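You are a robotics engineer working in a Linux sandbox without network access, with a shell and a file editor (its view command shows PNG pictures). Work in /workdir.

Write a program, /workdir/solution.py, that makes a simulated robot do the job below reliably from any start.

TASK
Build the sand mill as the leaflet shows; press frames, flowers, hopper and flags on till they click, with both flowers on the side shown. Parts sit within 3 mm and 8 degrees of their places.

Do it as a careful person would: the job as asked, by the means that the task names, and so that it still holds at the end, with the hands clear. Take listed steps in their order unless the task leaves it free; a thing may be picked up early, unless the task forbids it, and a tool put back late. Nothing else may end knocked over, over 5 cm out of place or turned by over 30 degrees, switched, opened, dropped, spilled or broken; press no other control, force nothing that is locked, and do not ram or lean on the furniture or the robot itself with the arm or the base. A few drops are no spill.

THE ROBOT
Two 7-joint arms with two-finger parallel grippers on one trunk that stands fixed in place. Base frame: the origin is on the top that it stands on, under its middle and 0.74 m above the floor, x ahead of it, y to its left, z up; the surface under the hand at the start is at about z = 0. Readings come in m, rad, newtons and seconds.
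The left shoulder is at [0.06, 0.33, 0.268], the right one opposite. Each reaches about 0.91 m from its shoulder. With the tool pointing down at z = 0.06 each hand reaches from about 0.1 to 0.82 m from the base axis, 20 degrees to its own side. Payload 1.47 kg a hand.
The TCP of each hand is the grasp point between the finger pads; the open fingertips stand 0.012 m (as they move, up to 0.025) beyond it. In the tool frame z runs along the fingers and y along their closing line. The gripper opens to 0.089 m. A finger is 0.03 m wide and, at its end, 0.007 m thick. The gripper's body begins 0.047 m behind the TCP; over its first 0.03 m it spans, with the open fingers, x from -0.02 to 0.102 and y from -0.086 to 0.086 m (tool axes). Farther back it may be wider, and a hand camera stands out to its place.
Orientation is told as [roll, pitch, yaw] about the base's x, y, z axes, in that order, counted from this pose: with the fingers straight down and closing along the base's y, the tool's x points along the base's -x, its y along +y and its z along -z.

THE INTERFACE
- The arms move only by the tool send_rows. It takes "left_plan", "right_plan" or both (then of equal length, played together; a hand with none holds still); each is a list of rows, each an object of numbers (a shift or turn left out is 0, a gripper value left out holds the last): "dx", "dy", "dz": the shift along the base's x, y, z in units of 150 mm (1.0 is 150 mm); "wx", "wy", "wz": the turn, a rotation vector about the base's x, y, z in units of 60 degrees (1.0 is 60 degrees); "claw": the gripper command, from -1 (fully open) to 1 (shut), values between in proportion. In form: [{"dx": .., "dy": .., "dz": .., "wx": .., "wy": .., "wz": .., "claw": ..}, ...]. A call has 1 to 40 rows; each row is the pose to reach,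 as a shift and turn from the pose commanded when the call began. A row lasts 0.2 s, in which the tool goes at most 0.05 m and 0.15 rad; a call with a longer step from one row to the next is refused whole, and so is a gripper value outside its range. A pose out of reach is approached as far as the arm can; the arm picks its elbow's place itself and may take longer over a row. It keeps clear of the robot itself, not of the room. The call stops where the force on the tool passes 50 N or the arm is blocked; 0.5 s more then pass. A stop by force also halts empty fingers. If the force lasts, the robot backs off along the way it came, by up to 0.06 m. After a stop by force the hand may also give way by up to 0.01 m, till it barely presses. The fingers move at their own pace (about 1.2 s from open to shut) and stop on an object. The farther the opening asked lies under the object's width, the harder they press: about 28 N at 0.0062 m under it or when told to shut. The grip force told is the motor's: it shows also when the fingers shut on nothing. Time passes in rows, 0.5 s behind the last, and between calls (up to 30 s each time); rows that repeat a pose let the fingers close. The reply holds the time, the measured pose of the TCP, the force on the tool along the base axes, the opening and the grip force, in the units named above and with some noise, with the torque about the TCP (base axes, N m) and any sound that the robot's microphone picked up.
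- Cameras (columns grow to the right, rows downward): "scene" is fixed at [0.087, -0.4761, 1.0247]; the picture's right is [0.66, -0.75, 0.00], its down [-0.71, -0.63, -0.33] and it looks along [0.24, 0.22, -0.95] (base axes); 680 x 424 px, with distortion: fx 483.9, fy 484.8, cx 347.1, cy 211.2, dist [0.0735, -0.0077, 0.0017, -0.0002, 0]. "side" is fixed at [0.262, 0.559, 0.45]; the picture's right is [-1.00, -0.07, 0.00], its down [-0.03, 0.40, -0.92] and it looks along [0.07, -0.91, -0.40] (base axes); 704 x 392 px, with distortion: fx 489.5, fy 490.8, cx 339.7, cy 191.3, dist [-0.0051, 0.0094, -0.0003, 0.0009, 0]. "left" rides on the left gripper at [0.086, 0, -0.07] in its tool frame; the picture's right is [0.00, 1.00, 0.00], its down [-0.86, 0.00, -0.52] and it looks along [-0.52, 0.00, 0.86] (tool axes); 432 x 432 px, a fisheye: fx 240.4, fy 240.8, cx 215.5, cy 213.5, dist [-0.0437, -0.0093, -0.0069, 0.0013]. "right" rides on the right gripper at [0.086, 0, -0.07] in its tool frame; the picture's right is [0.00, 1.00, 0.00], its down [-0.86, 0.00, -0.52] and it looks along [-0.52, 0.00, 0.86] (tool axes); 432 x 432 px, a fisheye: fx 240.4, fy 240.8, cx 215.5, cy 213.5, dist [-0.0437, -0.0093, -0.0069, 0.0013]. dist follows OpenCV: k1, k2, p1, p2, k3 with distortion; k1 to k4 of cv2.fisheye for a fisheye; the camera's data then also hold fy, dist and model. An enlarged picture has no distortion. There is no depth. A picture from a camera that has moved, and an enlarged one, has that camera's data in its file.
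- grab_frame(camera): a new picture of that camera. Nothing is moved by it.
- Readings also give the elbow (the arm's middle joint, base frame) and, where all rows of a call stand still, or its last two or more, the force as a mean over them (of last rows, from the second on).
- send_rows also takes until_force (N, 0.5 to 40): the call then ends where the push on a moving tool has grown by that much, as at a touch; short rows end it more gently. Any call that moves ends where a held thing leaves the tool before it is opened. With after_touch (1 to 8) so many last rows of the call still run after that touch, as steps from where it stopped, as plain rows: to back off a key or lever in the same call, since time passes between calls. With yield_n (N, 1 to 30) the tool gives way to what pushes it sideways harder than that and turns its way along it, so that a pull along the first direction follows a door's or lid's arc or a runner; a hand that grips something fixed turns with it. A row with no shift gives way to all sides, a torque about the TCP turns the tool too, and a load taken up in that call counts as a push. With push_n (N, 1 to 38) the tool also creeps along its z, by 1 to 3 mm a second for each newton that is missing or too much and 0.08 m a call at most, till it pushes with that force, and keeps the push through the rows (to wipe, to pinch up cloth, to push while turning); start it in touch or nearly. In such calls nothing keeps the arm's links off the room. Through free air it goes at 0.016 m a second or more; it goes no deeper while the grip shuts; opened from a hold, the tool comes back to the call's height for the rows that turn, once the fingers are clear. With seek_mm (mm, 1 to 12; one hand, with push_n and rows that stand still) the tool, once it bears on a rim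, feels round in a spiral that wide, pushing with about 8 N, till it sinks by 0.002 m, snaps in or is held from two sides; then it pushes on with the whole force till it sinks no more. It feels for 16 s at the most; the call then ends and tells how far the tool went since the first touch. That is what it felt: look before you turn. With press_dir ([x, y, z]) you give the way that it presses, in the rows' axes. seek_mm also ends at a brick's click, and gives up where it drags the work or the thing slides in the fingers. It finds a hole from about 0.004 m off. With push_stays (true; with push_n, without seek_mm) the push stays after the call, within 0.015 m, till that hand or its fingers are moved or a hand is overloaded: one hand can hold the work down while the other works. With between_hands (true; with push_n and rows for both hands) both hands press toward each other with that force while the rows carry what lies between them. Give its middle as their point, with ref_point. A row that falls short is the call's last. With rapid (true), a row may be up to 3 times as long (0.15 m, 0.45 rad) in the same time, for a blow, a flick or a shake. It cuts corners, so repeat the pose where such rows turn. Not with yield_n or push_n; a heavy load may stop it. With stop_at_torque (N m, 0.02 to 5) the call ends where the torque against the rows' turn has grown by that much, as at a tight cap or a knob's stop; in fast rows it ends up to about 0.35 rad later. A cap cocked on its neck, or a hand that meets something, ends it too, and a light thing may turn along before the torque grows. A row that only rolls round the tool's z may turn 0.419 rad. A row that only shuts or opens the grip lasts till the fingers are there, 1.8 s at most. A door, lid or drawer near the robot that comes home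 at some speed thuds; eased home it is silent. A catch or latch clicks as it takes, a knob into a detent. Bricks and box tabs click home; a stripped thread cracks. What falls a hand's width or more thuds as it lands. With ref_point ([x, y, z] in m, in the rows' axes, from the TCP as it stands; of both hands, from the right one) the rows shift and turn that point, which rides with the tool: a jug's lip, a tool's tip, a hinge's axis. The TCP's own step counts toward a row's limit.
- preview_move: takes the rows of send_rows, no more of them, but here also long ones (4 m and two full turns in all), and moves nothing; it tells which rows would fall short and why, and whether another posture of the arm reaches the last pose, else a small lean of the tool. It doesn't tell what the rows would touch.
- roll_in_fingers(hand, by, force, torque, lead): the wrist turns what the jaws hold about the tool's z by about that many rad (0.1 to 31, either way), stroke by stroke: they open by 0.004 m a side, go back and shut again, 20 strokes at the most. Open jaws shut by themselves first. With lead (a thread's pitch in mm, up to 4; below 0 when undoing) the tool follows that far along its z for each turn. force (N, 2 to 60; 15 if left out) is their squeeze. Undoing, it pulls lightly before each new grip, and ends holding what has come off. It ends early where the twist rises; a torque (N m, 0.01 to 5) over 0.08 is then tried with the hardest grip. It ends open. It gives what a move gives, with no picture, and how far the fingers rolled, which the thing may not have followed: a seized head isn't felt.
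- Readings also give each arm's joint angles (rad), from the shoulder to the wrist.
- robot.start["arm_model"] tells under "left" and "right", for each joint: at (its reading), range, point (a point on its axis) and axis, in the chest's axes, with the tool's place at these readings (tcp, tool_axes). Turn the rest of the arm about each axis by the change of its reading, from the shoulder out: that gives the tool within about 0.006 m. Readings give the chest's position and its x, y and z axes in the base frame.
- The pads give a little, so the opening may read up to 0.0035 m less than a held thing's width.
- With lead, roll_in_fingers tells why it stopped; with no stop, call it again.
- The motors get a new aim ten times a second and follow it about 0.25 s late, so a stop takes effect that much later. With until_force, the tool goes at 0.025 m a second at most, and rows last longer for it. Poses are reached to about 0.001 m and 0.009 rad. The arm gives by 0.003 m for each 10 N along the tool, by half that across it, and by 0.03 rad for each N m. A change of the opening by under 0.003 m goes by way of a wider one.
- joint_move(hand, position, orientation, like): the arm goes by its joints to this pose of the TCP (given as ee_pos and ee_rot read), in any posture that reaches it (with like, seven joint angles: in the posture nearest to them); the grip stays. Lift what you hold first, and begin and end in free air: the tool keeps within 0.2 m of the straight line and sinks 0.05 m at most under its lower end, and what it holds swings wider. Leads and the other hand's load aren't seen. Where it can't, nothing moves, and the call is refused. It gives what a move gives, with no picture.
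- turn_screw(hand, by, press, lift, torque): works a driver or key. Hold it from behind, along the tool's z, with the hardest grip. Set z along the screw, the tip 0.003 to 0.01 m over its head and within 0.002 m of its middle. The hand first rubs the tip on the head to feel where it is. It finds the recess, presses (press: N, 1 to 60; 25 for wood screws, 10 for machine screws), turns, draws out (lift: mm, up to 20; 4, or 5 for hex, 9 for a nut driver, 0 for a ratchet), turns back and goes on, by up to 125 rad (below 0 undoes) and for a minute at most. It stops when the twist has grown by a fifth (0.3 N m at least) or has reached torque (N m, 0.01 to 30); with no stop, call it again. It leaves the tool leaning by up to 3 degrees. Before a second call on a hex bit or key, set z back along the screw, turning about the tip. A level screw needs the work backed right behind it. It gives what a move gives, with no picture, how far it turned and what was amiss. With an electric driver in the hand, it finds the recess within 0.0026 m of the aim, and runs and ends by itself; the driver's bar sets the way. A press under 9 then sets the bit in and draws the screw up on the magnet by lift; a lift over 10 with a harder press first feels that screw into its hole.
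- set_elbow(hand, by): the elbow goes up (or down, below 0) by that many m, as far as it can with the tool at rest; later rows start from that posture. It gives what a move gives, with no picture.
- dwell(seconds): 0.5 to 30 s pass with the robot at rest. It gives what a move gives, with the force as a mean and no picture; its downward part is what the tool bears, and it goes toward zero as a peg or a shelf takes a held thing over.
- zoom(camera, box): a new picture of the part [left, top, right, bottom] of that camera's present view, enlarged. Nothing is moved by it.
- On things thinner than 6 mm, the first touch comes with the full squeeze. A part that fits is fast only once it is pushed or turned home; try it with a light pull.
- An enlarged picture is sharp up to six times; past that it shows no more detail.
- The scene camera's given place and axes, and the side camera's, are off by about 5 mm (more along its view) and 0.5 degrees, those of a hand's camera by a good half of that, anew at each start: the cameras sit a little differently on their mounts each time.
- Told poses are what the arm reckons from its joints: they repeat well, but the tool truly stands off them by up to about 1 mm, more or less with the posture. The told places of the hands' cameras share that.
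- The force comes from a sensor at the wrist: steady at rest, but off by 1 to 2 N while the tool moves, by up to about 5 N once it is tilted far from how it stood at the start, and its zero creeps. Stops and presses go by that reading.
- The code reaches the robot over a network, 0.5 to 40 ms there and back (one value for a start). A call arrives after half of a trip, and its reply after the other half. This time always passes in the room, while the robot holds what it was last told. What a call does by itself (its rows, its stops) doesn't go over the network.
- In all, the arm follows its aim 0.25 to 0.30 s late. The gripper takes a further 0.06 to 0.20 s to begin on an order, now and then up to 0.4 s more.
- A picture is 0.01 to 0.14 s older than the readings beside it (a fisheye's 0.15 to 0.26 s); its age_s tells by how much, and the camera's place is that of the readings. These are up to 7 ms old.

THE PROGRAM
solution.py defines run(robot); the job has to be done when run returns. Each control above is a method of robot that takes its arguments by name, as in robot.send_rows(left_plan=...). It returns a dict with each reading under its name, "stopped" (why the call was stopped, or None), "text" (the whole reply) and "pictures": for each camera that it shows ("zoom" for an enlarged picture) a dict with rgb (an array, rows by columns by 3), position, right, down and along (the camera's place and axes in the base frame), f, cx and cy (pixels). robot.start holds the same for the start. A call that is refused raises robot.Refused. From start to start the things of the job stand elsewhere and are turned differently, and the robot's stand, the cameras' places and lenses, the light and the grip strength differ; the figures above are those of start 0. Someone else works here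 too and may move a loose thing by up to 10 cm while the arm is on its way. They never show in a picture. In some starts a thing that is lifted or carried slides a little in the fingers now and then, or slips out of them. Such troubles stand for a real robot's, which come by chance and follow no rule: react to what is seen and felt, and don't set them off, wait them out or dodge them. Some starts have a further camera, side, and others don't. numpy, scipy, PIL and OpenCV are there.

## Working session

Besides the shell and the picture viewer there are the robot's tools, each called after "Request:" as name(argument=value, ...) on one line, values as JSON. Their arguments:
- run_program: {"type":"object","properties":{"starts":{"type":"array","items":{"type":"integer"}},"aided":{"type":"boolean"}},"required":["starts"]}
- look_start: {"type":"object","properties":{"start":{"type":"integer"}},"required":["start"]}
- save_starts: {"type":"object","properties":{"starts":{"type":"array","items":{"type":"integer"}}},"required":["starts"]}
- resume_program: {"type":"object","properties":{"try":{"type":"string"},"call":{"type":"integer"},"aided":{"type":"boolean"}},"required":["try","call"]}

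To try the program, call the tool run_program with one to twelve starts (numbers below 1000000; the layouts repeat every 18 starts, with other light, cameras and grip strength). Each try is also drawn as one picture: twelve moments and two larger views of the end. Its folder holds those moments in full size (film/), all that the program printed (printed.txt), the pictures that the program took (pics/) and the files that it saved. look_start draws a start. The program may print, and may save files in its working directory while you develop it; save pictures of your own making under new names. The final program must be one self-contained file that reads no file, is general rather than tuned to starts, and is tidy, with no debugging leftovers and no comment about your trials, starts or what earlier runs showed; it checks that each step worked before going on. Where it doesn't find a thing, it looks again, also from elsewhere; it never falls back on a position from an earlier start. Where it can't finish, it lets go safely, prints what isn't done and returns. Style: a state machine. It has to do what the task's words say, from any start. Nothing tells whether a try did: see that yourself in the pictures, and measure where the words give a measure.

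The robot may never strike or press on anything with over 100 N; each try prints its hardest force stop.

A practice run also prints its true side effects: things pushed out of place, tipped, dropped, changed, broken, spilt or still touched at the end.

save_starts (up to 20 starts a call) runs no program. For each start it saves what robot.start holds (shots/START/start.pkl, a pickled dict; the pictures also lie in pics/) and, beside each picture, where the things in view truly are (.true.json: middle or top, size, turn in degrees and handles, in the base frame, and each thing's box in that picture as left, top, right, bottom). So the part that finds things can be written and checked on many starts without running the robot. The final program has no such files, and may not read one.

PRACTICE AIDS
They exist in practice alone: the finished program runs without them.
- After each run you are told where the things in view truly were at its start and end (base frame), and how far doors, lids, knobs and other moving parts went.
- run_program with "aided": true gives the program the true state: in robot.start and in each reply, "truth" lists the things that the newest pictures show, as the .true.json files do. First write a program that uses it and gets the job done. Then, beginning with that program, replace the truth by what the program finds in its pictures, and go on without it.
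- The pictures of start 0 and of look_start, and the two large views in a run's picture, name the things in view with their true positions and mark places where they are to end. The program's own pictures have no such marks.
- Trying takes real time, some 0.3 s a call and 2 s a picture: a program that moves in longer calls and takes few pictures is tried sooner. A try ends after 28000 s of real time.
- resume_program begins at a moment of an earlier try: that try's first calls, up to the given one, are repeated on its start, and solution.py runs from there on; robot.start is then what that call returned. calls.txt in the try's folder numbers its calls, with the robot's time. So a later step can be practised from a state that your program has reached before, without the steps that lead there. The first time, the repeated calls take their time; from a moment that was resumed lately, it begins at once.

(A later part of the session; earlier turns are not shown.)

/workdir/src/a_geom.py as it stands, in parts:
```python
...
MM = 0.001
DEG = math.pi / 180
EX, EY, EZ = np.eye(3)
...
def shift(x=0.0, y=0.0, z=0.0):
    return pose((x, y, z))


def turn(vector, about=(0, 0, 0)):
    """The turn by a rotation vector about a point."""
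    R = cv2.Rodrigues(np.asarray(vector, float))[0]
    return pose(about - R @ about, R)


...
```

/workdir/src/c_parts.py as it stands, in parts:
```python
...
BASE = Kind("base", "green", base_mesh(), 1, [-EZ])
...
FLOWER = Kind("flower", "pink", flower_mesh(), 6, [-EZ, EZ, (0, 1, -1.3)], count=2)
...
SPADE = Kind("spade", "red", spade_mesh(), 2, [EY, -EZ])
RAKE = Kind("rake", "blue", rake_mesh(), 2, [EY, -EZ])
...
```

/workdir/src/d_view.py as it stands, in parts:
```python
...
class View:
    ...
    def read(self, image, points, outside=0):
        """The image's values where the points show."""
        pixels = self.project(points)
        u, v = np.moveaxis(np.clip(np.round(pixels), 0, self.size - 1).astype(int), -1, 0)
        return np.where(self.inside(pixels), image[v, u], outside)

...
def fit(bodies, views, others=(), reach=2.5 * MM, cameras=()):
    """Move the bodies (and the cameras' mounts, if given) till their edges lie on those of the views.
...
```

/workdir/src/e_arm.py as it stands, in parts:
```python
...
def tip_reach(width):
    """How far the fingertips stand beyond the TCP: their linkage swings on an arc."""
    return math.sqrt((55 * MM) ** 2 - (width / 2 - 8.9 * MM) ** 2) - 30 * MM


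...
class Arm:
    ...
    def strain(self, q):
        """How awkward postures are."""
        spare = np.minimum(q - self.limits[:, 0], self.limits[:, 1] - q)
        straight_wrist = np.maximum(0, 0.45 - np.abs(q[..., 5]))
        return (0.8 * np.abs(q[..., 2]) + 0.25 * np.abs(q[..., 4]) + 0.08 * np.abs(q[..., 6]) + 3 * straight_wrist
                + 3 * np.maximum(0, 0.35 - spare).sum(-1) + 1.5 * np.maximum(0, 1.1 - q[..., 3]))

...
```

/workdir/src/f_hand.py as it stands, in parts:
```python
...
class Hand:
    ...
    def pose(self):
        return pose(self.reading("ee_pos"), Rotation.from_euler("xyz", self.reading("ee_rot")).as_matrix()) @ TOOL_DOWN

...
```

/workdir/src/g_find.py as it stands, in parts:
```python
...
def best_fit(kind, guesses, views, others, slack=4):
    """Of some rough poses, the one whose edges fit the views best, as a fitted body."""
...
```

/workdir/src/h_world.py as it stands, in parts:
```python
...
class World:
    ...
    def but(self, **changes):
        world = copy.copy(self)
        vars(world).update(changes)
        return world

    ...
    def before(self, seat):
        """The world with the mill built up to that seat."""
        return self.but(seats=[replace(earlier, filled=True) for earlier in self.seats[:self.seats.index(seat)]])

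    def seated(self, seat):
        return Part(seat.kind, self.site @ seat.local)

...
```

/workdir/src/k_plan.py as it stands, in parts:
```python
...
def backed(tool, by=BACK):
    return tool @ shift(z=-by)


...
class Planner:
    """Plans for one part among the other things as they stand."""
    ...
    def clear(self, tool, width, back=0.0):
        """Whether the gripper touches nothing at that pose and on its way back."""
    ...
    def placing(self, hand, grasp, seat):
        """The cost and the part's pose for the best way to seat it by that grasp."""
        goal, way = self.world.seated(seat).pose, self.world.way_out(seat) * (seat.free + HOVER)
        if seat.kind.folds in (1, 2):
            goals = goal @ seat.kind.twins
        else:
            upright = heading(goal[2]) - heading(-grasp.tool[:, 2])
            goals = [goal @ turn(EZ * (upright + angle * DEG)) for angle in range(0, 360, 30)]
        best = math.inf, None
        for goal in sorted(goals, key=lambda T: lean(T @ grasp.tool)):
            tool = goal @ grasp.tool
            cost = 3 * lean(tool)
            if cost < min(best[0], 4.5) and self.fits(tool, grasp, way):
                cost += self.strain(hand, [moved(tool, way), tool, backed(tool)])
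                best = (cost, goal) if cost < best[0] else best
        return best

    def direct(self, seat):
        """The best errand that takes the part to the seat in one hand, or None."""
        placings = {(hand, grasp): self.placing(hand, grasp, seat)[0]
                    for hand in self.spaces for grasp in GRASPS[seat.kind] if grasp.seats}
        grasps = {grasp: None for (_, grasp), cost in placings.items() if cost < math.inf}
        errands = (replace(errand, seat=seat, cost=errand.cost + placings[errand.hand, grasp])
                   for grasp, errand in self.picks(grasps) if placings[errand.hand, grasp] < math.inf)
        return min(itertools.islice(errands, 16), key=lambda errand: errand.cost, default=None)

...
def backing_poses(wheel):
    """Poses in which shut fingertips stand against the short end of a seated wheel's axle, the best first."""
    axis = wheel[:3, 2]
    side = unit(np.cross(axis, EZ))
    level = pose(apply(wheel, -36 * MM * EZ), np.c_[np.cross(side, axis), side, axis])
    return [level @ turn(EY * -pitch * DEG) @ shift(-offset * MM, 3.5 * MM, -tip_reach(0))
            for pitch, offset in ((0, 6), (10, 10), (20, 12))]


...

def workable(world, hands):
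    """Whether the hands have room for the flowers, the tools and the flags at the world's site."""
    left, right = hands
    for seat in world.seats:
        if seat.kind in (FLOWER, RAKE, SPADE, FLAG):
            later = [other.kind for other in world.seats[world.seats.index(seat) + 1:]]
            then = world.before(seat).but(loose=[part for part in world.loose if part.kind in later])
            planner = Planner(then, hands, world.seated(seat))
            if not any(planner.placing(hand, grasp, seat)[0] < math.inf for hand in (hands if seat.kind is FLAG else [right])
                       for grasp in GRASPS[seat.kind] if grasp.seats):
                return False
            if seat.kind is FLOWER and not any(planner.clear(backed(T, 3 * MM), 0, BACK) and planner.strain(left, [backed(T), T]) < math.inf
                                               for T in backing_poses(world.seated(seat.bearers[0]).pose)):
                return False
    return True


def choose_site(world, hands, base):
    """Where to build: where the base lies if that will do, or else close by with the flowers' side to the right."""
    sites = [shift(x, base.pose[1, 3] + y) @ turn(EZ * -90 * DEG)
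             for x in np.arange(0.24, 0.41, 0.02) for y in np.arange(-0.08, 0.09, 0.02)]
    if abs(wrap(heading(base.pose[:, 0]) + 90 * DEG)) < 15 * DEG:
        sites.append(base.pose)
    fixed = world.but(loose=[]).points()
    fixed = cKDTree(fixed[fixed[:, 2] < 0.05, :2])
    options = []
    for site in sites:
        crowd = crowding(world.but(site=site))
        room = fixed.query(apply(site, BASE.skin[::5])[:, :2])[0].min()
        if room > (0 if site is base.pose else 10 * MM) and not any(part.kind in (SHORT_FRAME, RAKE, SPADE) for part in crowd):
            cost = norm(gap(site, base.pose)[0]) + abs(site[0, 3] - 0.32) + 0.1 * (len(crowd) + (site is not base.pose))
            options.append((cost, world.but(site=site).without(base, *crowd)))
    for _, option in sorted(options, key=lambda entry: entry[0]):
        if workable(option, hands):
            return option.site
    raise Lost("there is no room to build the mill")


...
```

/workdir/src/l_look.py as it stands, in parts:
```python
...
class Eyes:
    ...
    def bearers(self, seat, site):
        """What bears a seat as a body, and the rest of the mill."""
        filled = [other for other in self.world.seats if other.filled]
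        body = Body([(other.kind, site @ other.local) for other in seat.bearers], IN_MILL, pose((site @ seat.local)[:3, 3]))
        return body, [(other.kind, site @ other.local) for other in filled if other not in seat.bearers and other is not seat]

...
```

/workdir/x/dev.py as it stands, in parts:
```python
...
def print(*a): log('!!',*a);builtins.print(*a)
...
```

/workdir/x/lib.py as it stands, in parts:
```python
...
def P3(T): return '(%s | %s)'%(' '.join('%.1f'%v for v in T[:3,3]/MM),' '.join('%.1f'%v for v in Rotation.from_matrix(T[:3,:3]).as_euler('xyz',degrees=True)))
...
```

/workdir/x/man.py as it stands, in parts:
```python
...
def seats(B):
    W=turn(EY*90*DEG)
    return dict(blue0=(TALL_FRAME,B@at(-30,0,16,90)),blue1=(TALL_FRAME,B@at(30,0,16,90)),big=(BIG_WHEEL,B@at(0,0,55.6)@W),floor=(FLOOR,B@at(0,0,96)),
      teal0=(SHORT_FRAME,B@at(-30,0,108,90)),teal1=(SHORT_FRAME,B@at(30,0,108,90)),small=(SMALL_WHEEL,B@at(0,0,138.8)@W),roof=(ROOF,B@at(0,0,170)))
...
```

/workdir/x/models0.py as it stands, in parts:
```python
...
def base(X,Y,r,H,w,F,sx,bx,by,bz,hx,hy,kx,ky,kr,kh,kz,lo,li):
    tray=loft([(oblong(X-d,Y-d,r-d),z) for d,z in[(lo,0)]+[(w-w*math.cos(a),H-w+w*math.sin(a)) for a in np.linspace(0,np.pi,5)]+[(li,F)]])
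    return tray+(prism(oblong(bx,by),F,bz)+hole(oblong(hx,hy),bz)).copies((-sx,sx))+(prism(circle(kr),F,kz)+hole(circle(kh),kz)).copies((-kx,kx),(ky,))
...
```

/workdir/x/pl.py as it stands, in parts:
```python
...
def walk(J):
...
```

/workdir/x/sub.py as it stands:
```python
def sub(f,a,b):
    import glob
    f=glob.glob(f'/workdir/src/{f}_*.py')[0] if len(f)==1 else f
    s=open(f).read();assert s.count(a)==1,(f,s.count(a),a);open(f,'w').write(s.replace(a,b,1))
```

```bash
cd /workdir && cat src/l_look.py src/m_job.py
```

```text
# ---------------------------------------------------------------------------
# Looking
# ---------------------------------------------------------------------------

IN_FINGERS = (2, 0.5, 3, 0.7, 2.5, 2)             # how a held part may be off, in the tool's axes
IN_MILL = (1.5, 1.5, 0.3, 0.03, 0.03, 1)          # how the parts of the mill may be off together
OTHER_ARM = (1.5, 1.5, 1.5, 0.2, 0.2, 0.2)        # how one arm may be off the other
# For each hand the stations of a survey: x of the spot looked at and the azimuth of the look.
STATIONS = {"left": ((0.4, 0), (0.2, 150), (0.2, -140), (0.33, -70)),
            "right": ((0.2, -150), (0.4, 20), (0.18, 140), (0.33, -50))}


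class Eyes:
    """Keeps the world's model true to the pictures."""

    def __init__(self, rig, world):
        self.rig, self.world = rig, world
        self.surveys = 0

    def close_views(self, points, worker=None, margin=8 * MM):
        """Enlarged views of the points from both hands. Places in them count as the working hand reckons them."""
        views = []
        for hand in self.rig.hands:
            view = self.rig.close_view(hand, points, margin)
            if view:
                view.sigma = OTHER_ARM if hand.other is worker else view.sigma
                views.append(view)
        return views

    def stations(self):
        """Take the hands from station to station over the table, and yield the hand that has got to one."""
        world, (left, right) = self.world, self.rig.hands
        middle = (world.low[1] + 0.35) / 2
        visit(world, left, [left.looking(np.array([0.3, 0.25, 0]), azimuth, 70, 0.48) for azimuth in (-20, 20, -60)])
        for hand, ys in ((right, np.linspace(middle, world.low[1] + 0.2, 4)), (left, np.linspace(0.3, middle + 0.1, 4))):
            for y, (x, azimuth) in zip(ys, STATIONS[hand.name]):
                azimuth += 50 * self.surveys
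                if visit(world, hand, [hand.looking(np.array([x, y, 0]), azimuth + aside, elevation, 0.46 / math.sin(elevation * DEG))
                                       for aside in (0, 30, -30, 60, -60) for elevation in (72, 62)]):
                    yield hand

    def green_view(self, hand, view):
        """An enlarged picture of the largest green patch in a hand's view."""
        boxes = cv2.connectedComponentsWithStats(view.mask("green").astype(np.uint8))[2][1:]
        if not len(boxes):
            return []
        left, top, width, height, _ = boxes[boxes[:, 4].argmax()].tolist()
        box = np.clip([left - 12, top - 12, left + width + 12, top + height + 12], 0, view.size[0])
        return [self.rig.picture("zoom", hand, box=box.tolist())]

    def calibrate(self, base, wide, close):
        """Learn how the hands' cameras sit, from the base seen from all round and from each hand's own fingers."""
        bodies = [body_of(base, 5)] + [Body([(FINGERS, hand.first_pose)], (0.3, 0.2, 0.4, 0.2, 0.2, 0.2), only_in=hand.first_view)
                                       for hand in self.rig.hands]
        for views, reach in ((wide, 8 * MM), (close, 2 * MM)):
            fit(bodies, views + [hand.first_view for hand in self.rig.hands], reach=reach,
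                cameras=[hand.camera for hand in self.rig.hands])
        base.pose = bodies[0].pose

    def survey(self):
        """Look the whole table over, and find the mill and the loose parts."""
        world, wide, close = self.world, [], []
        for hand in self.stations():
            wide.append(self.rig.wide_view(hand))
            close += [] if world.fixtures else self.green_view(hand, wide[-1])
        self.surveys += 1
        if len(wide) < 4:
            raise Lost("the hands could not get round the table")
        if not world.fixtures:
            world.low, world.high = table_corners(wide)
        region = (VOLUME[..., 2] < 0.11) & (world.wall_gaps(VOLUME) > 0) & (VOLUME[..., 0] > world.low[0]) & (VOLUME[..., 1] < 0.55)
        for hand in self.rig.hands:
            region &= np.linalg.norm((VOLUME - hand.arm.shoulder)[..., :2], axis=-1) > 0.07
        for part in world.mill:
            region |= np.linalg.norm(VOLUME - part.middle, axis=-1) < 0.1
        if not world.fixtures:
            base = Finder(wide, region).find(BASE)
            if not base:
                raise Lost("the base was not found")
            self.calibrate(base, wide, close)
            world.loose = [base]
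        finder = Finder(wide, region, self.close_views)
        self.take_stock(finder)
        if not world.fixtures:
            self.find_fixtures(finder)

    def take_stock(self, finder):
        """Keep what is still where it was, and search for the rest of the kit."""
        world = self.world
        if world.mill and not finder.confirms(world.mill[0], world.mill[1:]):
            base = finder.find(BASE)
            if not base:
                raise Lost("the base was not found")
            world.site = finder.found.pop().pose
        for part in world.mill + [part for part in world.loose if finder.confirms(part, world.without(part).things)]:
            finder.note(part)
        missing = [kind.name for kind in KIT for _ in range(kind.count - sum(part.kind is kind for part in finder.found))
                   if not finder.find(kind)]
        world.loose = finder.found[len(world.mill):]
        if missing and (self.surveys < 2 or not world.fixtures):
            raise Lost("not found: " + ", ".join(missing))

    def find_fixtures(self, finder):
        """Place the leaflet, the holders of the frames and of the tools, and whatever else stands about."""
        world = self.world
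        places = {kind: [part.pose[:3, 3] * (1, 1, 0) for part in world.loose if part.kind is kind] for kind in KIT}
        rack = Part(RACK, pose(np.mean(places[TALL_FRAME] + places[SHORT_FRAME], 0)))
        stand = Part(STAND, pose(np.mean(places[SPADE] + places[RAKE], 0)))
        world.fixtures = [finder.leaflet(world.loose[0]), rack, stand]
        finder.note(world.fixtures[0])
        world.clutter = finder.clutter((0.16, world.low[1] + 0.03), world.high - 0.03)
        world.ground = 0.0

    def measure(self, bodies, views, others):
        """Fit the bodies, and make sure that the pictures do show them there."""
        for reach in (3 * MM, 7 * MM):
            fit(bodies, views, others, reach)
            cover = triangles_of([piece for body in bodies for piece in body.pieces] + others)
            doubtful = [body for body in bodies if body.score < 0.45 or colour_share(body.pieces, views, cover) < 0.6]
            if not doubtful:
                return
        raise Lost(f"the {doubtful[0].pieces[0][0].name} is not where it was expected")

    def locate(self, hand, part):
        """Measure a loose part's pose anew for the hand that is above it."""
        body = body_of(part)
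        self.measure([body], self.close_views(part.skin, hand, 12 * MM), near(self.world.without(part).things, part.middle, 0.2))
        part.pose = body.pose

    def held(self, hand):
        return Body([(hand.load.kind, hand.pose @ hand.hold)], IN_FINGERS, hand.pose @ shift(z=15 * MM))

    def offered(self, hand):
        """The pose of the part that the other hand holds out, as this hand reckons it."""
        body = self.held(hand.other)
        body.sigma = np.hypot(body.sigma, 1)
        self.measure([body], self.close_views(apply(body.pose, hand.other.load.kind.skin), hand, 12 * MM), [])
        return body.pose

    def bearers(self, seat, site):
        """What bears a seat as a body, and the rest of the mill."""
        filled = [other for other in self.world.seats if other.filled]
        body = Body([(other.kind, site @ other.local) for other in seat.bearers], IN_MILL, pose((site @ seat.local)[:3, 3]))
        return body, [(other.kind, site @ other.local) for other in filled if other not in seat.bearers and other is not seat]

    def sight(self, hand, seat, site):
        """Measure how a hand holds its part. Returns the site that the seat's bearers tell."""
        held, (bearers, rest) = self.held(hand), self.bearers(seat, site)
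        points = np.r_[apply(held.pose, seat.kind.skin), apply(site @ seat.local, seat.kind.skin)]
        self.measure([held, bearers], self.close_views(points, hand, 30 * MM), rest)
        hand.hold = inv(hand.pose) @ held.pose
        return bearers.pose @ inv(seat.bearers[0].local)

    def inspect(self, hand, seat):
        """Measure the part that should be in a seat. Returns it, and how far and by what angle it is off."""
        part, (bearers, rest) = self.world.seated(seat), self.bearers(seat, self.world.site)
        body = Body([part.piece], (2, 2, 2, 3, 3, 3))
        self.measure([body, bearers], self.close_views(part.skin, hand, 30 * MM), rest)
        site = bearers.pose @ inv(seat.bearers[0].local)
        if seat.bearers[0].kind is BASE:
            self.world.site = laid_down(BASE, site)
        return Part(seat.kind, body.pose), *seat.kind.miss(body.pose, site @ seat.local)

    def watch(self, hand, pieces, avoid):
        """Put a hand where it sees the pieces well, from another side than the working hand does."""
        worker = hand.other
        points = np.concatenate([apply(T, kind.skin[spread(kind.skin, kind.radius / 5)]) for kind, T in pieces])
        target = points.mean(0)
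        cover = np.r_[triangles_of(pieces + near(self.world.things, target, 0.2)),
                      apply(worker.pose, box_triangles(gripper_boxes(worker.width)))]
        first_ray = unit(target - (worker.pose @ worker.mount)[:3, 3])

        def merit(tool):
            view = hand.view_from(tool)
            view.balls, ray = worker.arm.balls(worker.posture), target - view.eye
            ahead = unit(ray) @ view.pose[:3, 2] > math.cos(20 * DEG)
            crossing = min(0.8, norm(np.cross(unit(ray), first_ray)))
            return ahead * view.shows(points, cover).mean() * crossing / max(0.35, norm(ray))

        tools = [hand.looking(target, azimuth, elevation, distance) for azimuth in (-90, -60, -120, -30, -150, -5)
                 for elevation in (20, 32, 45) for distance in (0.34, 0.26, 0.42)]
        merits = np.array([merit(tool) for tool in tools])
        present = 1.4 * merit(hand.pose)
        visit(self.world, hand, [tools[i] for i in np.argsort(-merits) if merits[i] > present], avoid)


# ---------------------------------------------------------------------------
# The job
# ---------------------------------------------------------------------------

MOST_TROUBLES = 16
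# Where fingertips press a seated part home: the height above its origin, their closing line and their opening (mm).
THUMBS = {TALL_FRAME: (87, EX, 35), SHORT_FRAME: (69, EX, 35), FLOOR: (12, EY, 38), ROOF: (12, EY, 38),
          HOPPER: (47, EY, 47), FLAG: (72, EX, 77)}


class State(Enum):
    SURVEY = auto()
    PLAN = auto()
    PICK_UP = auto()
    HAND_OVER = auto()
    PUT_DOWN = auto()
    INSERT = auto()
    INSPECT = auto()
    PRESS_HOME = auto()
    RECOVER = auto()
    FINISH = auto()


class Job:
    """The state machine. Each state's method does its step, checks it and returns the next state."""

    def __init__(self, robot):
        self.rig = Rig(robot)
        self.hands = self.rig.hands
        self.world = World([hand.first_view for hand in self.hands] + [View(robot.start["pictures"]["scene"], Camera())])
        self.eyes = Eyes(self.rig, self.world)
        self.errand = None
        self.exits = {}   # for each hand that is in among things, the pose by which it gets out
        self.troubles = []

    def run(self, state):
        while state:
            try:
                state = getattr(self, state.name.lower())()
            except Trouble as trouble:
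                print(f"{state.name}: {trouble}")
                self.troubles.append(trouble)
                state = State.RECOVER if len(self.troubles) < MOST_TROUBLES else State.FINISH

    # Steps that the states share

    def enter(self, hand, poses):
        """Go to the first of the poses, to work along the others."""
        path = reach(self.world, hand, poses)
        self.exits[hand] = poses[0]
        return path

    def leave(self, hand, step=10 * MM):
        hand.glide(self.exits[hand], step)
        del self.exits[hand]

    def close_on(self, hand, part, grasp):
        """Feel in to the grasp and shut the fingers on the part."""
        tool = part.pose @ grasp.tool
        hand.glide(backed(tool, 40 * MM))
        if hand.feel(tool, 4, 3 * MM) > 3 * MM:
            raise Lost(f"the fingers met something on their way to the {part.kind.name}")
        hand.grip(0)
        if abs(hand.width - grasp.width) > 2 * MM + 0.08 * grasp.width:
            hand.grip(grasp.opening)
            raise Lost(f"the fingers did not close on the {part.kind.name}")
        hand.load, hand.hold = part, inv(hand.pose) @ part.pose

    def let_go(self, hand, opening, back=BACK):
        hand.load, self.exits[hand] = None, backed(hand.aim, back)
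        hand.grip(opening)
        self.leave(hand)

    def press(self, hand, way, least, most, clicks, backer=None):
        """Press along the way without drifting, with the least force and on till that many joints have clicked.

        A backer holds still against the push.
        """
        sides = {hand: way, backer: -way} if backer else {hand: way}
        self.rig.step({h: h.aim for h in sides})
        starts, zero, force, depth = {h: h.aim for h in sides}, hand.force, 0.0, 0.0

        def bear(load, sunk):
            self.rig.step({h: h.bearing(moved(starts[h], way * sunk * (h is hand)), side * load) for h, side in sides.items()})
            return max(0.0, (zero - hand.force) @ way), gap(starts[hand], hand.pose)[0] @ way

        for _ in range(40):
            if force > (least if self.rig.clicks >= clicks else most) or depth > 8 * MM:
                break
            force, depth = bear(1.2 * force + 1.2, depth + 0.4 * MM)
        for share in (0.6, 0.3, 0):
            bear(share * force, depth)

    # The states

    def survey(self):
        self.eyes.survey()
        world = self.world
        if not world.mill:
            base = next(part for part in world.loose if part.kind is BASE)
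            world.site = choose_site(world, self.hands, base)
            if world.site is base.pose:
                world.loose.remove(base)
                world.seats[0].filled = True
        return State.PLAN

    def plan(self):
        if self.rig.clicks < sum(seat.filled and seat.clicks for seat in self.world.seats):
            return State.PRESS_HOME
        if not self.world.open_seats:
            return State.FINISH
        self.errand = next_errand(self.world, self.hands)
        return State.PICK_UP

    def pick_up(self):
        part, hand, grasp, seat = self.errand.part, self.errand.hand, self.errand.grasp, self.errand.seat
        planner = Planner(self.world, self.hands, part)
        tool, lift = part.pose @ grasp.tool, planner.lift()
        hand.grip(grasp.opening)
        self.enter(hand, [backed(tool), tool, moved(tool, lift)])
        planned = part.pose
        self.eyes.locate(hand, part)
        part.pose = part.kind.nearest_twin(part.pose, planned)
        grasp = min(grasp.twins(part), key=lambda twin: norm(gap(tool, part.pose @ twin.tool)[1]))
        if not planner.fits(part.pose @ grasp.tool, grasp, lift):
            raise Trouble(f"seen from close by, the {part.kind.name} needs another grasp")
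        self.close_on(hand, part, grasp)
        self.world.loose.remove(part)
        self.exits[hand] = moved(hand.aim, lift)
        hand.glide(moved(hand.aim, 25 * MM * EZ), 5 * MM)
        self.leave(hand, 20 * MM)
        if seat is None or seat.kind is BASE:
            return State.PUT_DOWN
        return State.HAND_OVER if self.errand.handed_over else State.INSERT

    def hand_over(self):
        part, giver, taker = self.errand.part, self.errand.hand, self.errand.hand.other
        planner = Planner(self.world, self.hands, part)
        given = replace(self.errand.grasp, tool=inv(giver.hold))
        meeting = planner.meeting(giver, given, planner.takings(taker, self.errand.seat))
        if not meeting:
            raise Trouble(f"the hands cannot meet with the {part.kind.name}")
        grasp, part.pose = meeting[:2]
        giving, taking = part.pose @ given.tool, part.pose @ grasp.tool
        taker.grip(grasp.opening)
        reach(self.world, giver, [giving, backed(giving, 1.5 * BACK)])
        self.enter(taker, [backed(taking, 1.5 * BACK)])
        taker.glide(backed(taking, 45 * MM))
        part.pose = self.eyes.offered(taker)
        self.close_on(taker, part, grasp)
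        self.errand = replace(self.errand, hand=taker, grasp=grasp)
        del self.exits[taker]
        self.let_go(giver, given.opening, 1.5 * BACK)
        return State.INSERT

    def put_down(self):
        part, hand, seat = self.errand.part, self.errand.hand, self.errand.seat
        grasp = replace(self.errand.grasp, tool=inv(hand.hold))
        part.pose = hand.pose @ hand.hold
        goal = self.world.site if seat else Planner(self.world, self.hands, part).spot(hand, grasp)
        if goal is None:
            raise Trouble(f"there is no place to put the {part.kind.name} down")
        tool = goal @ grasp.tool
        self.enter(hand, [moved(tool, HOVER * EZ), tool, backed(tool)])
        hand.feel(moved(tool, -1 * MM * EZ), 3, 2 * MM)
        part.pose = laid_down(part.kind, hand.pose @ hand.hold)
        self.world.loose.append(part)
        self.let_go(hand, grasp.opening)
        self.eyes.locate(hand, part)
        if seat:
            self.world.loose.remove(part)
            self.world.site, seat.filled = part.pose, True
        return State.PLAN

    def insert(self):
        world, hand, seat = self.world, self.errand.hand, self.errand.seat
        grasp = replace(self.errand.grasp, tool=inv(hand.hold))
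        goal = Planner(world, self.hands, hand.load).placing(hand, self.errand.grasp, seat)[1]
        if goal is None:
            raise Trouble(f"the {hand.name} hand cannot get the {seat.kind.name} to its seat")
        site, way = world.site, world.way_out(seat)
        local = inv(site) @ goal

        def tool(out):
            return moved(site @ local, way * out) @ inv(hand.hold)

        path = self.enter(hand, [tool(seat.free + HOVER), tool(0), backed(tool(0))])
        pieces = [(seat.kind, moved(goal, way * seat.free))] + [world.seated(bearer).piece for bearer in seat.bearers[-2:]]
        self.eyes.watch(hand.other, pieces, hand.balls(path))
        for out in (15 * MM, 4 * MM):
            hand.glide(tool(seat.free + out), 5 * MM)
            site = self.eyes.sight(hand, seat, site)
        hand.glide(tool(seat.free + 2 * MM), 1 * MM)
        self.exits[hand] = tool(seat.free + HOVER)
        if hand.feel(tool(seat.drop or 2 * MM)) > 1.5 * MM:
            raise Trouble(f"the {seat.kind.name} caught on its way in")
        if seat.clicks:
            self.press(hand, -way, 9, 17, 1 + sum(other.filled and other.clicks for other in world.seats))
        seat.filled = True
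        self.let_go(hand, grasp.opening)
        return State.INSPECT

    def inspect(self):
        seat = self.errand.seat
        seat.filled = False
        part, off, angle = self.eyes.inspect(self.errand.hand, seat)
        if off > 2.8 * MM or angle > 7 * DEG:
            self.world.loose.append(part)
            raise Trouble(f"the {seat.kind.name} sits {off / MM:.1f} mm and {angle / DEG:.0f} degrees off")
        seat.filled = True
        return State.PLAN

    def press_home(self):
        world = self.world
        clicks = sum(seat.filled and seat.clicks for seat in world.seats)
        for seat in reversed(world.seats):
            if seat.filled and seat.kind in THUMBS and self.rig.clicks < clicks:
                height, across, opening = THUMBS[seat.kind]
                top = world.seated(seat).pose @ shift(z=(height + 2) * MM + tip_reach(opening * MM))
                tools = [top @ pose(axes=np.c_[np.cross(y, -EZ), y, -EZ]) for y in (across, -across)]
                planner = Planner(world, self.hands, None)
                options = [(planner.strain(hand, [backed(tool), tool]) + norm(gap(hand.pose, tool)[0]) * 5, hand, tool)
                           for tool in tools if planner.clear(tool, opening * MM, BACK) for hand in self.hands]
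                cost, hand, tool = min(options, key=lambda option: option[0], default=(math.inf, None, None))
                if cost < math.inf:
                    hand.grip(opening * MM)
                    self.enter(hand, [backed(tool), tool])
                    hand.glide(backed(tool, 10 * MM), 10 * MM)
                    hand.feel(tool)
                    self.press(hand, -EZ, 12, 25, clicks)
                    self.leave(hand)
        if self.rig.clicks < clicks:
            raise Trouble(f"{clicks - self.rig.clicks} of the joints have not clicked")
        return State.PLAN

    def recover(self):
        for hand in list(self.exits):
            self.leave(hand)
        return State.FINISH

    def finish(self):
        return None


def run(robot):
    Job(robot).run(State.SURVEY)
```

```bash
cd /workdir && cat x/mk.py x/dev.py x/s1.py x/lib.py x/pl.py x/why.py x/sub.py o.sh o2.sh
```

```text
# python3 x/mk.py [extra] [run call]
import sys,glob,pickle,zlib,base64,ast
s=''.join(open(f).read() for f in sorted(glob.glob('src/*.py'))).replace('    unknowns = [*bodies','    _views[0] = list(views.values())\n    unknowns = [*bodies')+open('x/dev.py').read()
a=sys.argv[1:]
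if a and not a[0][0].isdigit(): s+=open(f'x/{a.pop(0)}.py').read()
if a:
    d=glob.glob(f'runs/{a[0]}*');assert len(d)==1,d
    S=pickle.load(open(d[0]+'/snap.pkl','rb'));s+=f"\nRESUME={base64.b64encode(zlib.compress(pickle.dumps((S['static'],S[int(a[1])],int(a[1])))))!r}\n"
ast.parse(s);open('solution.py','w').write(s)
# ---- dev harness: logging, picture dumps, resume support
import builtins, pickle, time as _time, os, traceback, base64, zlib, warnings
warnings.filterwarnings('ignore',message='Gimbal');np.set_printoptions(suppress=True,precision=2,linewidth=200)
_f=open('out.txt','w')
def log(*a): builtins.print(*a,file=_f,flush=True)
def print(*a): log('!!',*a);builtins.print(*a)
def P3(T): return '(%s | %s)'%(' '.join('%.1f'%v for v in T[:3,3]/MM),' '.join('%.1f'%v for v in Rotation.from_matrix(T[:3,:3]).as_euler('xyz',degrees=True)))
def D3(A,B):
    d=gap(A,B);return '[%s | %s]'%(' '.join('%.1f'%v for v in d[0]/MM),' '.join('%.1f'%v for v in d[1]/DEG))
_call=Rig.call;_N=[0];_last=[_time.time()];JOB=[None]
def _logged(self,control,**k):
    cpu=_time.time()-_last[0]
    try: r=_call(self,control,**k)
    except Trouble as e:
        log('   REFUSED',control,e);raise
    _N[0]+=1;_last[0]=_time.time()
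    s=f"   #{_N[0]} t={self.readings['clock']} cpu {cpu:.1f} {control} {k.get('camera','')}"+' '.join(f'{a}={b}' for a,b in k.items() if a in('until_force','push_n','seek_mm','yield_n','push_stays'))
    for H in self.hands:
        h=H.name
        if k.get('hand')==h or h+'_plan' in k:
            s+=f" {h} {P3(H.pose@TOOL_DOWN)} F{r[h+'_wrist_force']} w{r[h+'_width']*1000:.1f}/{r[h+'_finger_force']:.0f}"
            if control=='joint_move': s+=" q["+' '.join('%.2f'%a for a in H.posture)+f"] dq {np.abs(H.posture-k['like']).max():.2f}"
    ex=[l for l in r['text'].split('\n') if l and not l.startswith(('left_','right_','chest','clock','left joints','right joints','truth','head pan'))] if control not in('zoom','grab_frame') else re.findall('heard.*',r['text'])
    if control not in('dwell','zoom') or ex: log(s,*ex)
    return r
Rig.call=_logged
_K=[0];_views=[None]
def dump(bodies,others):
    _K[0]+=1;ims=[];cover=triangles_of([p for b in bodies for p in b.pieces]+list(others))
    for v in _views[0][:4]:
        im=v.rgb.copy()
        for b in bodies:
            for u in v.project(Matches(v,b,cover,.001).points): cv2.circle(im,tuple(np.round(u*16).astype(int).tolist()),6,(255,0,255) if b.pieces[0][0].colour not in('pink','purple','red') else (0,255,0),-1,cv2.LINE_AA,4)
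        ims.append(cv2.resize(im,(432,432)))
    if ims: cv2.imwrite(f'fit{_K[0]:03d}.jpg',np.concatenate(ims+[0*ims[0]]*(2-len(ims)),1)[...,::-1])
    return cover
_measure=Eyes.measure
def measure(self,bodies,views,others):
    before=[b.pose for b in bodies]
    try: _measure(self,bodies,views,others)
    finally:
        cover=dump(bodies,others)
        for b,T in zip(bodies,before): log(f'  fit{_K[0]}',b.pieces[0][0].name,'s %.2f c %.2f n %d v%d'%(b.score,colour_share(b.pieces,views,cover),b.points,len(views)),P3(b.pose),'moved',D3(T,b.pose))
Eyes.measure=measure
def _wrap(cls,name,after):
    f=getattr(cls,name)
    def g(self,*a,**k):
        r=f(self,*a,**k);after(self,r,*a);return r
    setattr(cls,name,g)
_wrap(Eyes,'calibrate',lambda s,r,*a:[log('  CAM',h.name,P3(h.camera.error)) for h in s.rig.hands])
_wrap(Eyes,'sight',lambda s,r,h,*a:log('  HOLD',P3(h.hold)))
_wrap(Eyes,'inspect',lambda s,r,h,seat:log('  CHECK',seat.kind.name,'%.1f mm %.1f deg'%(r[1]/MM,r[2]/DEG),P3(inv(s.world.site)@r[0].pose)))
def _found(s,r,kind):
    log('  FIND',kind.name,r and P3(r.pose),DEBUG);DEBUG.clear()
_wrap(Finder,'find',_found)
_KINDS={k.name:k for k in KIT+[RACK,STAND,LEAFLET]};SNAP={}
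def snapshot(J,state):
    W=J.world;pp=lambda L:[(p.kind.name,p.pose) for p in L];e=J.errand
    SNAP['static']=dict(low=W.low,high=W.high,clutter=W.clutter.astype(np.float16),fixtures=pp(W.fixtures))
    SNAP.setdefault(_N[0],dict(state=state,site=W.site,filled=[s.filled for s in W.seats],loose=pp(W.loose),clicks=J.rig.clicks,surveys=J.eyes.surveys,
      readings={k:v for k,v in J.rig.readings.items() if k.startswith(('left_','right_'))},
      hands=[(h.camera.error,h.camera.gains,h.aim,h.hold,bool(h.load)) for h in J.hands],
      errand=e and (pp([e.part])[0],W.loose.index(e.part) if e.part in W.loose else None,J.hands.index(e.hand),vars(e.grasp),e.seat and W.seats.index(e.seat),e.handed_over)))
    pickle.dump(SNAP,open('snap.pkl','wb'))
def restore(J,S,s):
    W=J.world;pp=lambda L:[Part(_KINDS[n],T) for n,T in L]
    W.low,W.high,W.clutter,W.fixtures,W.ground=S['low'],S['high'],S['clutter'].astype(float),pp(S['fixtures']),0.
    W.site,W.loose,J.rig.clicks,J.eyes.surveys=s['site'],pp(s['loose']),s['clicks'],s['surveys']
    for a,b in zip(W.seats,s['filled']): a.filled=b
    e=s['errand']
    if e: J.errand=Errand(pp([e[0]])[0] if e[1] is None else W.loose[e[1]],J.hands[e[2]],Grasp(**e[3]),None if e[4] is None else W.seats[e[4]],e[5])
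    for h,(h.camera.error,h.camera.gains,h.aim,h.hold,l) in zip(J.hands,s['hands']): h.load=J.errand.part if l else None
    return State[s['state']]
HOOK=[lambda J,state:None]
def _state(st):
    f=getattr(Job,st.name.lower())
    def g(self):
        e=self.errand
        log('==',_N[0],st.name,'clicks',self.rig.clicks,*([e.part.kind.name,e.hand.name,'seat',e.seat and self.world.seats.index(e.seat),'HO'*e.handed_over,P3(e.part.pose),'lean %d'%(lean(e.part.pose@e.grasp.tool)/DEG),'cost %.1f'%e.cost] if st is State.PICK_UP else []))
        snapshot(self,st.name)
        if HOOK[0](self,st): return None
        return f(self)
    setattr(Job,st.name.lower(),g)
for _s in State: _state(_s)
RESUME=None
def run(robot):
    try:
        first=State.SURVEY
        if RESUME:
            S,s,_N[0]=pickle.loads(zlib.decompress(base64.b64decode(RESUME)))
            st=dict(robot.start);st.update(robot.dwell(seconds=0.5));st['pictures']={h:robot.grab_frame(camera=h)['pictures'][h] for h in('left','right')};st['pictures']['scene']=st['pictures']['left'];robot.start=st;_N[0]+=3
        J=JOB[0]=Job(robot)
        if RESUME: first=restore(J,S,s)
        J.run(first)
    except Exception: log(traceback.format_exc());builtins.print('EXC',traceback.format_exc()[-300:])
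HOOK[0]=lambda J,st: st is State.PICK_UP and J.world.open_seats[0].kind is FLOWER
import glob,pickle,json,sys,time
exec(''.join(open(f).read() for f in sorted(glob.glob('/workdir/src/*.py'))))
np.set_printoptions(suppress=True,precision=3,linewidth=170)
def start(i): return pickle.load(open(f'/workdir/shots/{i}/start.pkl','rb'))
def arms(i):
    s=start(i);c=pose(s["chest position"], np.array(s["chest axes"]).T);return {h:Arm(s['arm_model'][h],c) for h in('left','right')}
def P3(T): return '(%s | %s)'%(' '.join('%.1f'%v for v in T[:3,3]/MM),' '.join('%.1f'%v for v in Rotation.from_matrix(T[:3,:3]).as_euler('xyz',degrees=True)))
def D3(A,B):
    d=gap(A,B);return '[%s | %s]'%(' '.join('%.2f'%v for v in d[0]/MM),' '.join('%.2f'%v for v in d[1]/DEG))
import warnings;warnings.filterwarnings('ignore',message='Gimbal')
PAL=np.array([(128,128,128),(0,0,0),(255,255,255),(160,120,80),(0,200,0),(0,180,180),(0,0,255),(150,0,200),(255,120,200),(255,0,0),(255,128,0),(255,255,0)],np.uint8)
def show(ims,cols,name='m0.png',size=(300,300)):
    ims=[cv2.resize(np.ascontiguousarray(i),size,interpolation=cv2.INTER_AREA) for i in ims];ims+=[0*ims[0]]*(-len(ims)%cols)
    cv2.imwrite(name,np.concatenate([np.concatenate(ims[k:k+cols],1) for k in range(0,len(ims),cols)])[...,::-1])
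# offline planner walk-through from x/w*.pkl or a snapshot
exec(open('/workdir/x/lib.py').read())
K={k.name:k for k in KIT+[LEAFLET,RACK,STAND]}
def walk(J):
    W=J.world;t=time.time()
    if not W.mill:
        base=next(p for p in W.loose if p.kind is BASE);W.site=choose_site(W,J.hands,base);print('site',P3(W.site),'base',P3(base.pose),'%.0fs'%(time.time()-t))
        if W.site is base.pose: W.loose.remove(base);W.seats[0].filled=True
    out=[]
    try:
      for n in range(40):
        if not W.open_seats: break
        t=time.time();e=next_errand(W,J.hands);out.append('%s:%s%s%s(%d°,%.1f,%.0fs)'%(e.part.kind.name.split()[0],e.hand.name[0],'>HO'*e.handed_over,'' if e.seat else '>ASIDE',lean(e.part.pose@e.grasp.tool)/DEG,e.cost,time.time()-t))
        if e.seat: W.loose.remove(e.part);e.seat.filled=True
        else: e.part.pose=Planner(W,J.hands,e.part).spot(e.hand,e.grasp)
    except Trouble as x: out.append('FAIL '+str(x))
    print(' ',*out,flush=True)
if __name__=='__main__':
  for a in sys.argv[1:]:
    if '_' in a:
        d=glob.glob(f'runs/{a}')[0];i=int(d.split('start')[1])%18;S=pickle.load(open(d+'/snap.pkl','rb'));s=[v for k,v in S.items() if k!='static' and v['state']=='PLAN'][0];S=S['static']
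        parts=s['loose']+([('base',s['site'])] if s['filled'][0] else [])+S['fixtures'];C,low,high=S['clutter'].astype(float),S['low'],S['high']
    else:
        i=int(a);parts,C,low,high=pickle.load(open(f'x/w{i}.pkl','rb'))
        sp=[T for n,T in parts if n=='spade'][0][:3,3]*(1,1,0);parts=[p for p in parts if p[0] not in('rake','spade')]
        parts+=[('spade',pose(sp+(0,0,.004))@turn(EZ*90*DEG)),('rake',pose(sp+(0,-.066,.004))@turn(EZ*90*DEG)),('stand',pose(sp-(0,.033,0))),('rack',pose(np.mean([T[:3,3]*(1,1,0) for n,T in parts if 'frame' in n],0)))]
    class Rb: start=start(i)
    J=Job(Rb);W=J.world;W.low,W.high,W.clutter,W.ground=low,high,C,0
    W.loose=[Part(K[n],T) for n,T in parts if K[n] in KIT];W.fixtures=[Part(K[n],T) for n,T in parts if K[n] not in KIT]
    print(a,end=' ')
    try: walk(J)
    except Trouble as x: print(x)
import inspect,textwrap
_s=open('/workdir/src/i_move.py').read();_s=_s[_s.index('    def spare('):_s.index('    def passable')].replace('return np.concatenate(gaps, 1).min(1)','return dict(zip("wall upwall ground things avoid self1 self2".split(),[(int(min(g.min(),1)*1000),int(g.min(0).argmin())) for g in gaps]))').replace('def spare','def why')
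exec(textwrap.dedent(_s))
def explain(S,poses):
    Q=S.arm.postures(poses[0])
    if not Q: print('   no IK')
    for q in Q:
        p=S.arm.follow(q,[T for A,B in zip(poses,poses[1:]) for T in line(A,B,.03,.2)])
        print('   ',q,'nofollow'*(p is None),{k:v for k,v in why(S,q[None] if p is None else p,True).items() if v[0]<5})
def sub(f,a,b):
    import glob
    f=glob.glob(f'/workdir/src/{f}_*.py')[0] if len(f)==1 else f
    s=open(f).read();assert s.count(a)==1,(f,s.count(a),a);open(f,'w').write(s.replace(a,b,1))
d=$(ls -d runs/${1:-}* | tail -1); cut -c1-400 $d/out.txt
sh o.sh $1 | grep -E "${2:-until|push_n|fit|AT|CHECK|  H|heard|stopp|REFUS|^>}" | sed 's/stopped in row.*/STOP/; s/cpu [0-9.]* send_rows//; s/ q\[[^]]*\]//' | cut -c1-180
```

```bash
cd /workdir && cat > /tmp/e.py <<'EOF'
exec(open('x/sub.py').read())
sub('k','''    return [level @ turn(EY * -pitch * DEG) @ shift(-offset * MM, 3.5 * MM, -tip_reach(0))
            for pitch, offset in ((0, 6), (10, 10), (20, 12))]
''','''    return [level @ turn(EZ * roll * DEG) @ turn(EY * -pitch * DEG) @ shift(-edge * MM, 3.5 * MM, -tip_reach(0)) @ turn(EZ * spin * DEG)
            for roll in (0, 30, -30) for pitch, spin, edge in ((20, 0, 13), (30, 0, 14), (30, 90, 6.5), (30, -90, 6.5))]
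''')
sub('k','''            if seat.kind is FLOWER and not any(planner.clear(backed(T, 3 * MM), 0, BACK) and planner.strain(left, [backed(T), T]) < math.inf
                                               for T in backing_poses(world.seated(seat.bearers[0]).pose)):
''','''            if seat.kind is FLOWER and planner.backing(left, seat) is None:
''')
sub('k','''    def direct(self, seat):''','''    def backing(self, hand, seat):
        """The pose in which a hand can hold a wheel against the push of its flower, or None."""
        return next((tool for tool in backing_poses(self.world.seated(seat.bearers[0]).pose)
                     if self.clear(backed(tool, 4 * MM), 0, BACK) and self.strain(hand, [backed(tool), tool]) < math.inf), None)

    def direct(self, seat):''')
sub('l','''        for views, reach in ((wide, 8 * MM), (close, 2 * MM)):
            fit(bodies, views + [hand.first_view for hand in self.rig.hands], reach=reach,
                cameras=[hand.camera for hand in self.rig.hands])
        base.pose = bodies[0].pose
''','''        for views, reach in ((wide, 8 * MM), (close, 3 * MM), (close, 1.5 * MM)):
            fit(bodies, views + [hand.first_view for hand in self.rig.hands], reach=reach,
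                cameras=[hand.camera for hand in self.rig.hands])
            bodies[0] = best_fit(BASE, [bodies[0].pose, bodies[0].pose @ turn(EZ * math.pi)], views, [])
        base.pose = bodies[0].pose
''')
EOF
python3 /tmp/e.py; cat x/t14.py; ls runs | tail -15; (OMP_NUM_THREADS=1 timeout 500 python3 x/pl.py 0 1 2 3 > /tmp/a.txt 2>&1 & OMP_NUM_THREADS=1 timeout 500 python3 x/pl.py 5 8 12 14 > /tmp/b.txt 2>&1; wait); cat /tmp/a.txt /tmp/b.txt
```

```text
import sys;A=sys.argv[1:];sys.argv=sys.argv[:2]
s=open('/workdir/x/pl.py').read();exec(s.replace('try: walk(J)','try: pass'));exec(open('x/why.py').read())
left,right=J.hands
print(left.arm.limits.T,left.arm.links)
for x,y in((.3,-.05),(.33,.01),(.33,-.11)):
    w=W.but(site=shift(x,y)@turn(EZ*-90*DEG),loose=[p for p in W.loose if p.kind in(RAKE,SPADE)]);seat=w.seats[9];print(x,y)
    P=Planner(w.before(seat),J.hands,w.seated(seat))
    for T in backing_poses(w.seated(seat.bearers[0]).pose): print('  back',P3(T),P.clear(backed(T,.003),0,BACK));explain(P.spaces[left],[backed(T),T])
    for g in GRASPS[FLOWER][:3]:
        goal=w.seated(seat).pose;T=goal@turn(EZ*(heading(goal[2]) - heading(-g.tool[:, 2])))@g.tool;print('  flower',round(lean(T)/DEG),P.fits(T,g,w.way_out(seat)*.055));explain(P.spaces[right],[moved(T,w.way_out(seat)*.055),T,backed(T)])
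024_start11
025_start11
026_start11
027_start0
027_start10
027_start5
028_start19
028_start20
028_start21
028_start25
028_start26
028_start30
028_start31
028_start32
028_start33
```

```bash
cd /workdir && cat > x/t14.py <<'EOF'
import sys;A=sys.argv[1:];sys.argv=sys.argv[:2]
s=open('/workdir/x/pl.py').read();exec(s.replace('try: walk(J)','try: pass'));exec(open('x/why.py').read())
left,right=J.hands
base=next(p for p in W.loose if p.kind is BASE);print('base',P3(base.pose),W.low,W.high)
for x in (.27,.3,.33,.36,.39):
  for y in (base.pose[1,3],base.pose[1,3]+.08):
    w=W.but(site=shift(x,y)@turn(EZ*-90*DEG),loose=[p for p in W.loose if p.kind in(RAKE,SPADE)]);o=[];t=time.time()
    for i in (9,10,11,12,14,15):
        seat=w.seats[i];P=Planner(w.before(seat) if i<11 else w.before(seat).but(loose=[]),J.hands,w.seated(seat))
        o.append('%d:'%i+'/'.join('%.1f'%min(P.placing(h,g,seat)[0] for g in GRASPS[seat.kind] if g.seats) for h in (J.hands if i>10 else [right])))
        if i<11: o.append('b%d'%(P.backing(left,seat) is not None))
    print('%.2f %.2f'%(x,y),*o,'%.0fs'%(time.time()-t),flush=True)
EOF
(OMP_NUM_THREADS=1 timeout 300 python3 x/t14.py 0 > /tmp/a.txt 2>&1 & OMP_NUM_THREADS=1 timeout 300 python3 x/t14.py 5 > /tmp/b.txt 2>&1; wait); cat /tmp/a.txt /tmp/b.txt; python3 - <<'EOF'
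exec(open('x/lib.py').read());exec(open('x/tr.py').read().split("if __name__")[0])
EOF
cat x/tr.py
```

```text
0 base (351.0 -245.4 -0.0 | -0.0 0.0 -88.7) [-0.06  -0.732] [0.732 0.732]
0.27 -0.25 9:3.3 b1 10:3.1 b1 11:inf/1.4 12:2.1/1.5 14:1.0/0.0 15:0.1/0.0 5s
0.27 -0.17 9:3.4 b1 10:3.6 b1 11:1.2/1.5 12:2.1/1.4 14:0.1/0.0 15:0.1/0.1 3s
0.30 -0.25 9:3.3 b1 10:3.1 b1 11:inf/1.1 12:1.9/1.5 14:1.3/0.0 15:0.1/0.0 3s
0.30 -0.17 9:3.4 b1 10:3.4 b1 11:1.5/1.2 12:2.0/1.4 14:0.1/0.0 15:0.1/0.1 3s
0.33 -0.25 9:3.3 b1 10:3.1 b1 11:inf/1.0 12:1.8/1.5 14:1.4/0.0 15:0.1/0.0 3s
0.33 -0.17 9:3.4 b1 10:3.1 b1 11:inf/1.0 12:1.8/1.4 14:0.1/0.0 15:0.1/0.1 3s
0.36 -0.25 9:3.3 b1 10:3.1 b1 11:inf/1.0 12:1.7/1.5 14:1.7/0.0 15:0.1/0.0 3s
0.36 -0.17 9:3.4 b1 10:3.1 b1 11:inf/1.0 12:1.7/1.4 14:0.2/0.0 15:0.1/0.0 5s
0.39 -0.25 9:3.3 b1 10:3.1 b1 11:inf/1.0 12:1.6/1.5 14:2.0/0.0 15:0.3/0.0 5s
0.39 -0.17 9:3.4 b1 10:3.1 b1 11:inf/1.0 12:1.7/1.5 14:0.4/0.0 15:0.1/0.0 4s
5 base (243.6 -53.1 -0.0 | 0.0 0.0 -95.8) [-0.056 -0.48 ] [0.736 0.624]
0.27 -0.05 9:3.5 b1 10:inf b1 11:0.8/1.6 12:1.9/1.4 14:0.1/0.7 15:0.1/0.1 3s
0.27 0.03 9:3.5 b1 10:inf b1 11:0.9/1.1 12:1.8/1.4 14:0.1/0.1 15:0.1/0.1 3s
0.30 -0.05 9:3.5 b1 10:3.6 b1 11:0.9/1.5 12:1.8/1.4 14:0.1/0.7 15:0.1/0.1 3s
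0.30 0.03 9:3.5 b1 10:3.7 b1 11:0.9/1.1 12:1.7/1.4 14:0.1/0.1 15:0.1/0.1 4s
0.33 -0.05 9:4.1 b1 10:3.3 b1 11:0.9/1.0 12:1.7/1.4 14:0.1/0.7 15:0.1/0.1 4s
0.33 0.03 9:3.5 b1 10:3.6 b1 11:0.9/1.0 12:1.6/1.4 14:0.1/0.1 15:0.1/0.1 4s
0.36 -0.05 9:3.4 b1 10:3.2 b1 11:0.9/1.0 12:1.6/1.4 14:0.1/0.1 15:0.1/0.1 4s
0.36 0.03 9:3.5 b1 10:3.2 b1 11:0.9/1.0 12:1.6/1.4 14:0.1/0.1 15:0.1/0.1 4s
0.39 -0.05 9:3.4 b1 10:3.2 b1 11:0.9/1.0 12:1.6/1.4 14:0.1/0.0 15:0.1/0.1 3s
0.39 0.03 9:3.4 b1 10:3.2 b1 11:0.9/1.0 12:1.6/1.5 14:0.1/0.1 15:0.1/0.1 3s
import json,glob
def truth(i):
    out={}
    for f in glob.glob(f'/workdir/shots/{i}/pics/*.true.json'):
        T=json.load(open(f));T=T['things'] if isinstance(T,dict) else T
        for t in T: out[(t['name'],tuple(t.get('centre',t.get('top',[0]))))]=t
    return list(out.values())
if __name__=='__main__':
  short={'green mill base':'B','orange mill wheel':'ow','yellow mill wheel':'yw','purple mill roof':'roof','white mill floor':'fl','white sieve':'sv','yellow flag':'flag','pink flower':'flw','red toy spade':'sp'}
  for i in range(18):
    print(i,' '.join('%s(%d,%d|%d)'%(short[t['name']],t['centre'][0]*1000,t['centre'][1]*1000,t['yaw']) for t in sorted(truth(i),key=lambda t:t['name']) if t['name'] in short))
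  print(sorted({t['name'] for i in range(18) for t in truth(i)}))
```

```bash
cd /workdir && cat > /tmp/e.py <<'EOF'
exec(open('x/sub.py').read())
sub('k','''                best = (cost, goal) if cost < best[0] else best
        return best
''','''                best = (cost, goal) if cost < best[0] else best
        if seat.kind is FLOWER and best[0] < math.inf and self.backing(hand.other, seat) is None:
            return math.inf, None
        return best
''')
s=open('src/k_plan.py').read()
a=s.index('def workable');b=s.index('def choose_site')
s=s[:a]+'''def workable(world, hands):
    """Whether the right hand has room for the flowers and the tools at the world's site."""
    tools = [part for part in world.loose if part.kind in (RAKE, SPADE)]
    for seat in world.seats:
        if seat.kind in (FLOWER, RAKE, SPADE):
            planner = Planner(world.before(seat).but(loose=tools), hands, world.seated(seat))
            if not any(planner.placing(hands[1], grasp, seat)[0] < math.inf for grasp in GRASPS[seat.kind] if grasp.seats):
                return False
    return True


'''+s[b:]
open('src/k_plan.py','w').write(s)
sub('x/pl.py',"'%.0fs'%(time.time()-t))\n","'%.0fs'%(time.time()-t),flush=True)\n")
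EOF
python3 /tmp/e.py; (OMP_NUM_THREADS=1 timeout 400 python3 x/pl.py 0 1 2 3 > /tmp/a.txt 2>&1 & OMP_NUM_THREADS=1 timeout 400 python3 x/pl.py 5 8 12 14 > /tmp/b.txt 2>&1; wait); cat /tmp/a.txt /tmp/b.txt
```

```text
0 site (351.0 -245.4 -0.0 | -0.0 0.0 -88.7) base (351.0 -245.4 -0.0 | -0.0 0.0 -88.7) 2s
5 site (300.0 -53.1 0.0 | 0.0 0.0 -90.0) base (243.6 -53.1 -0.0 | 0.0 0.0 -95.8) 2s
```

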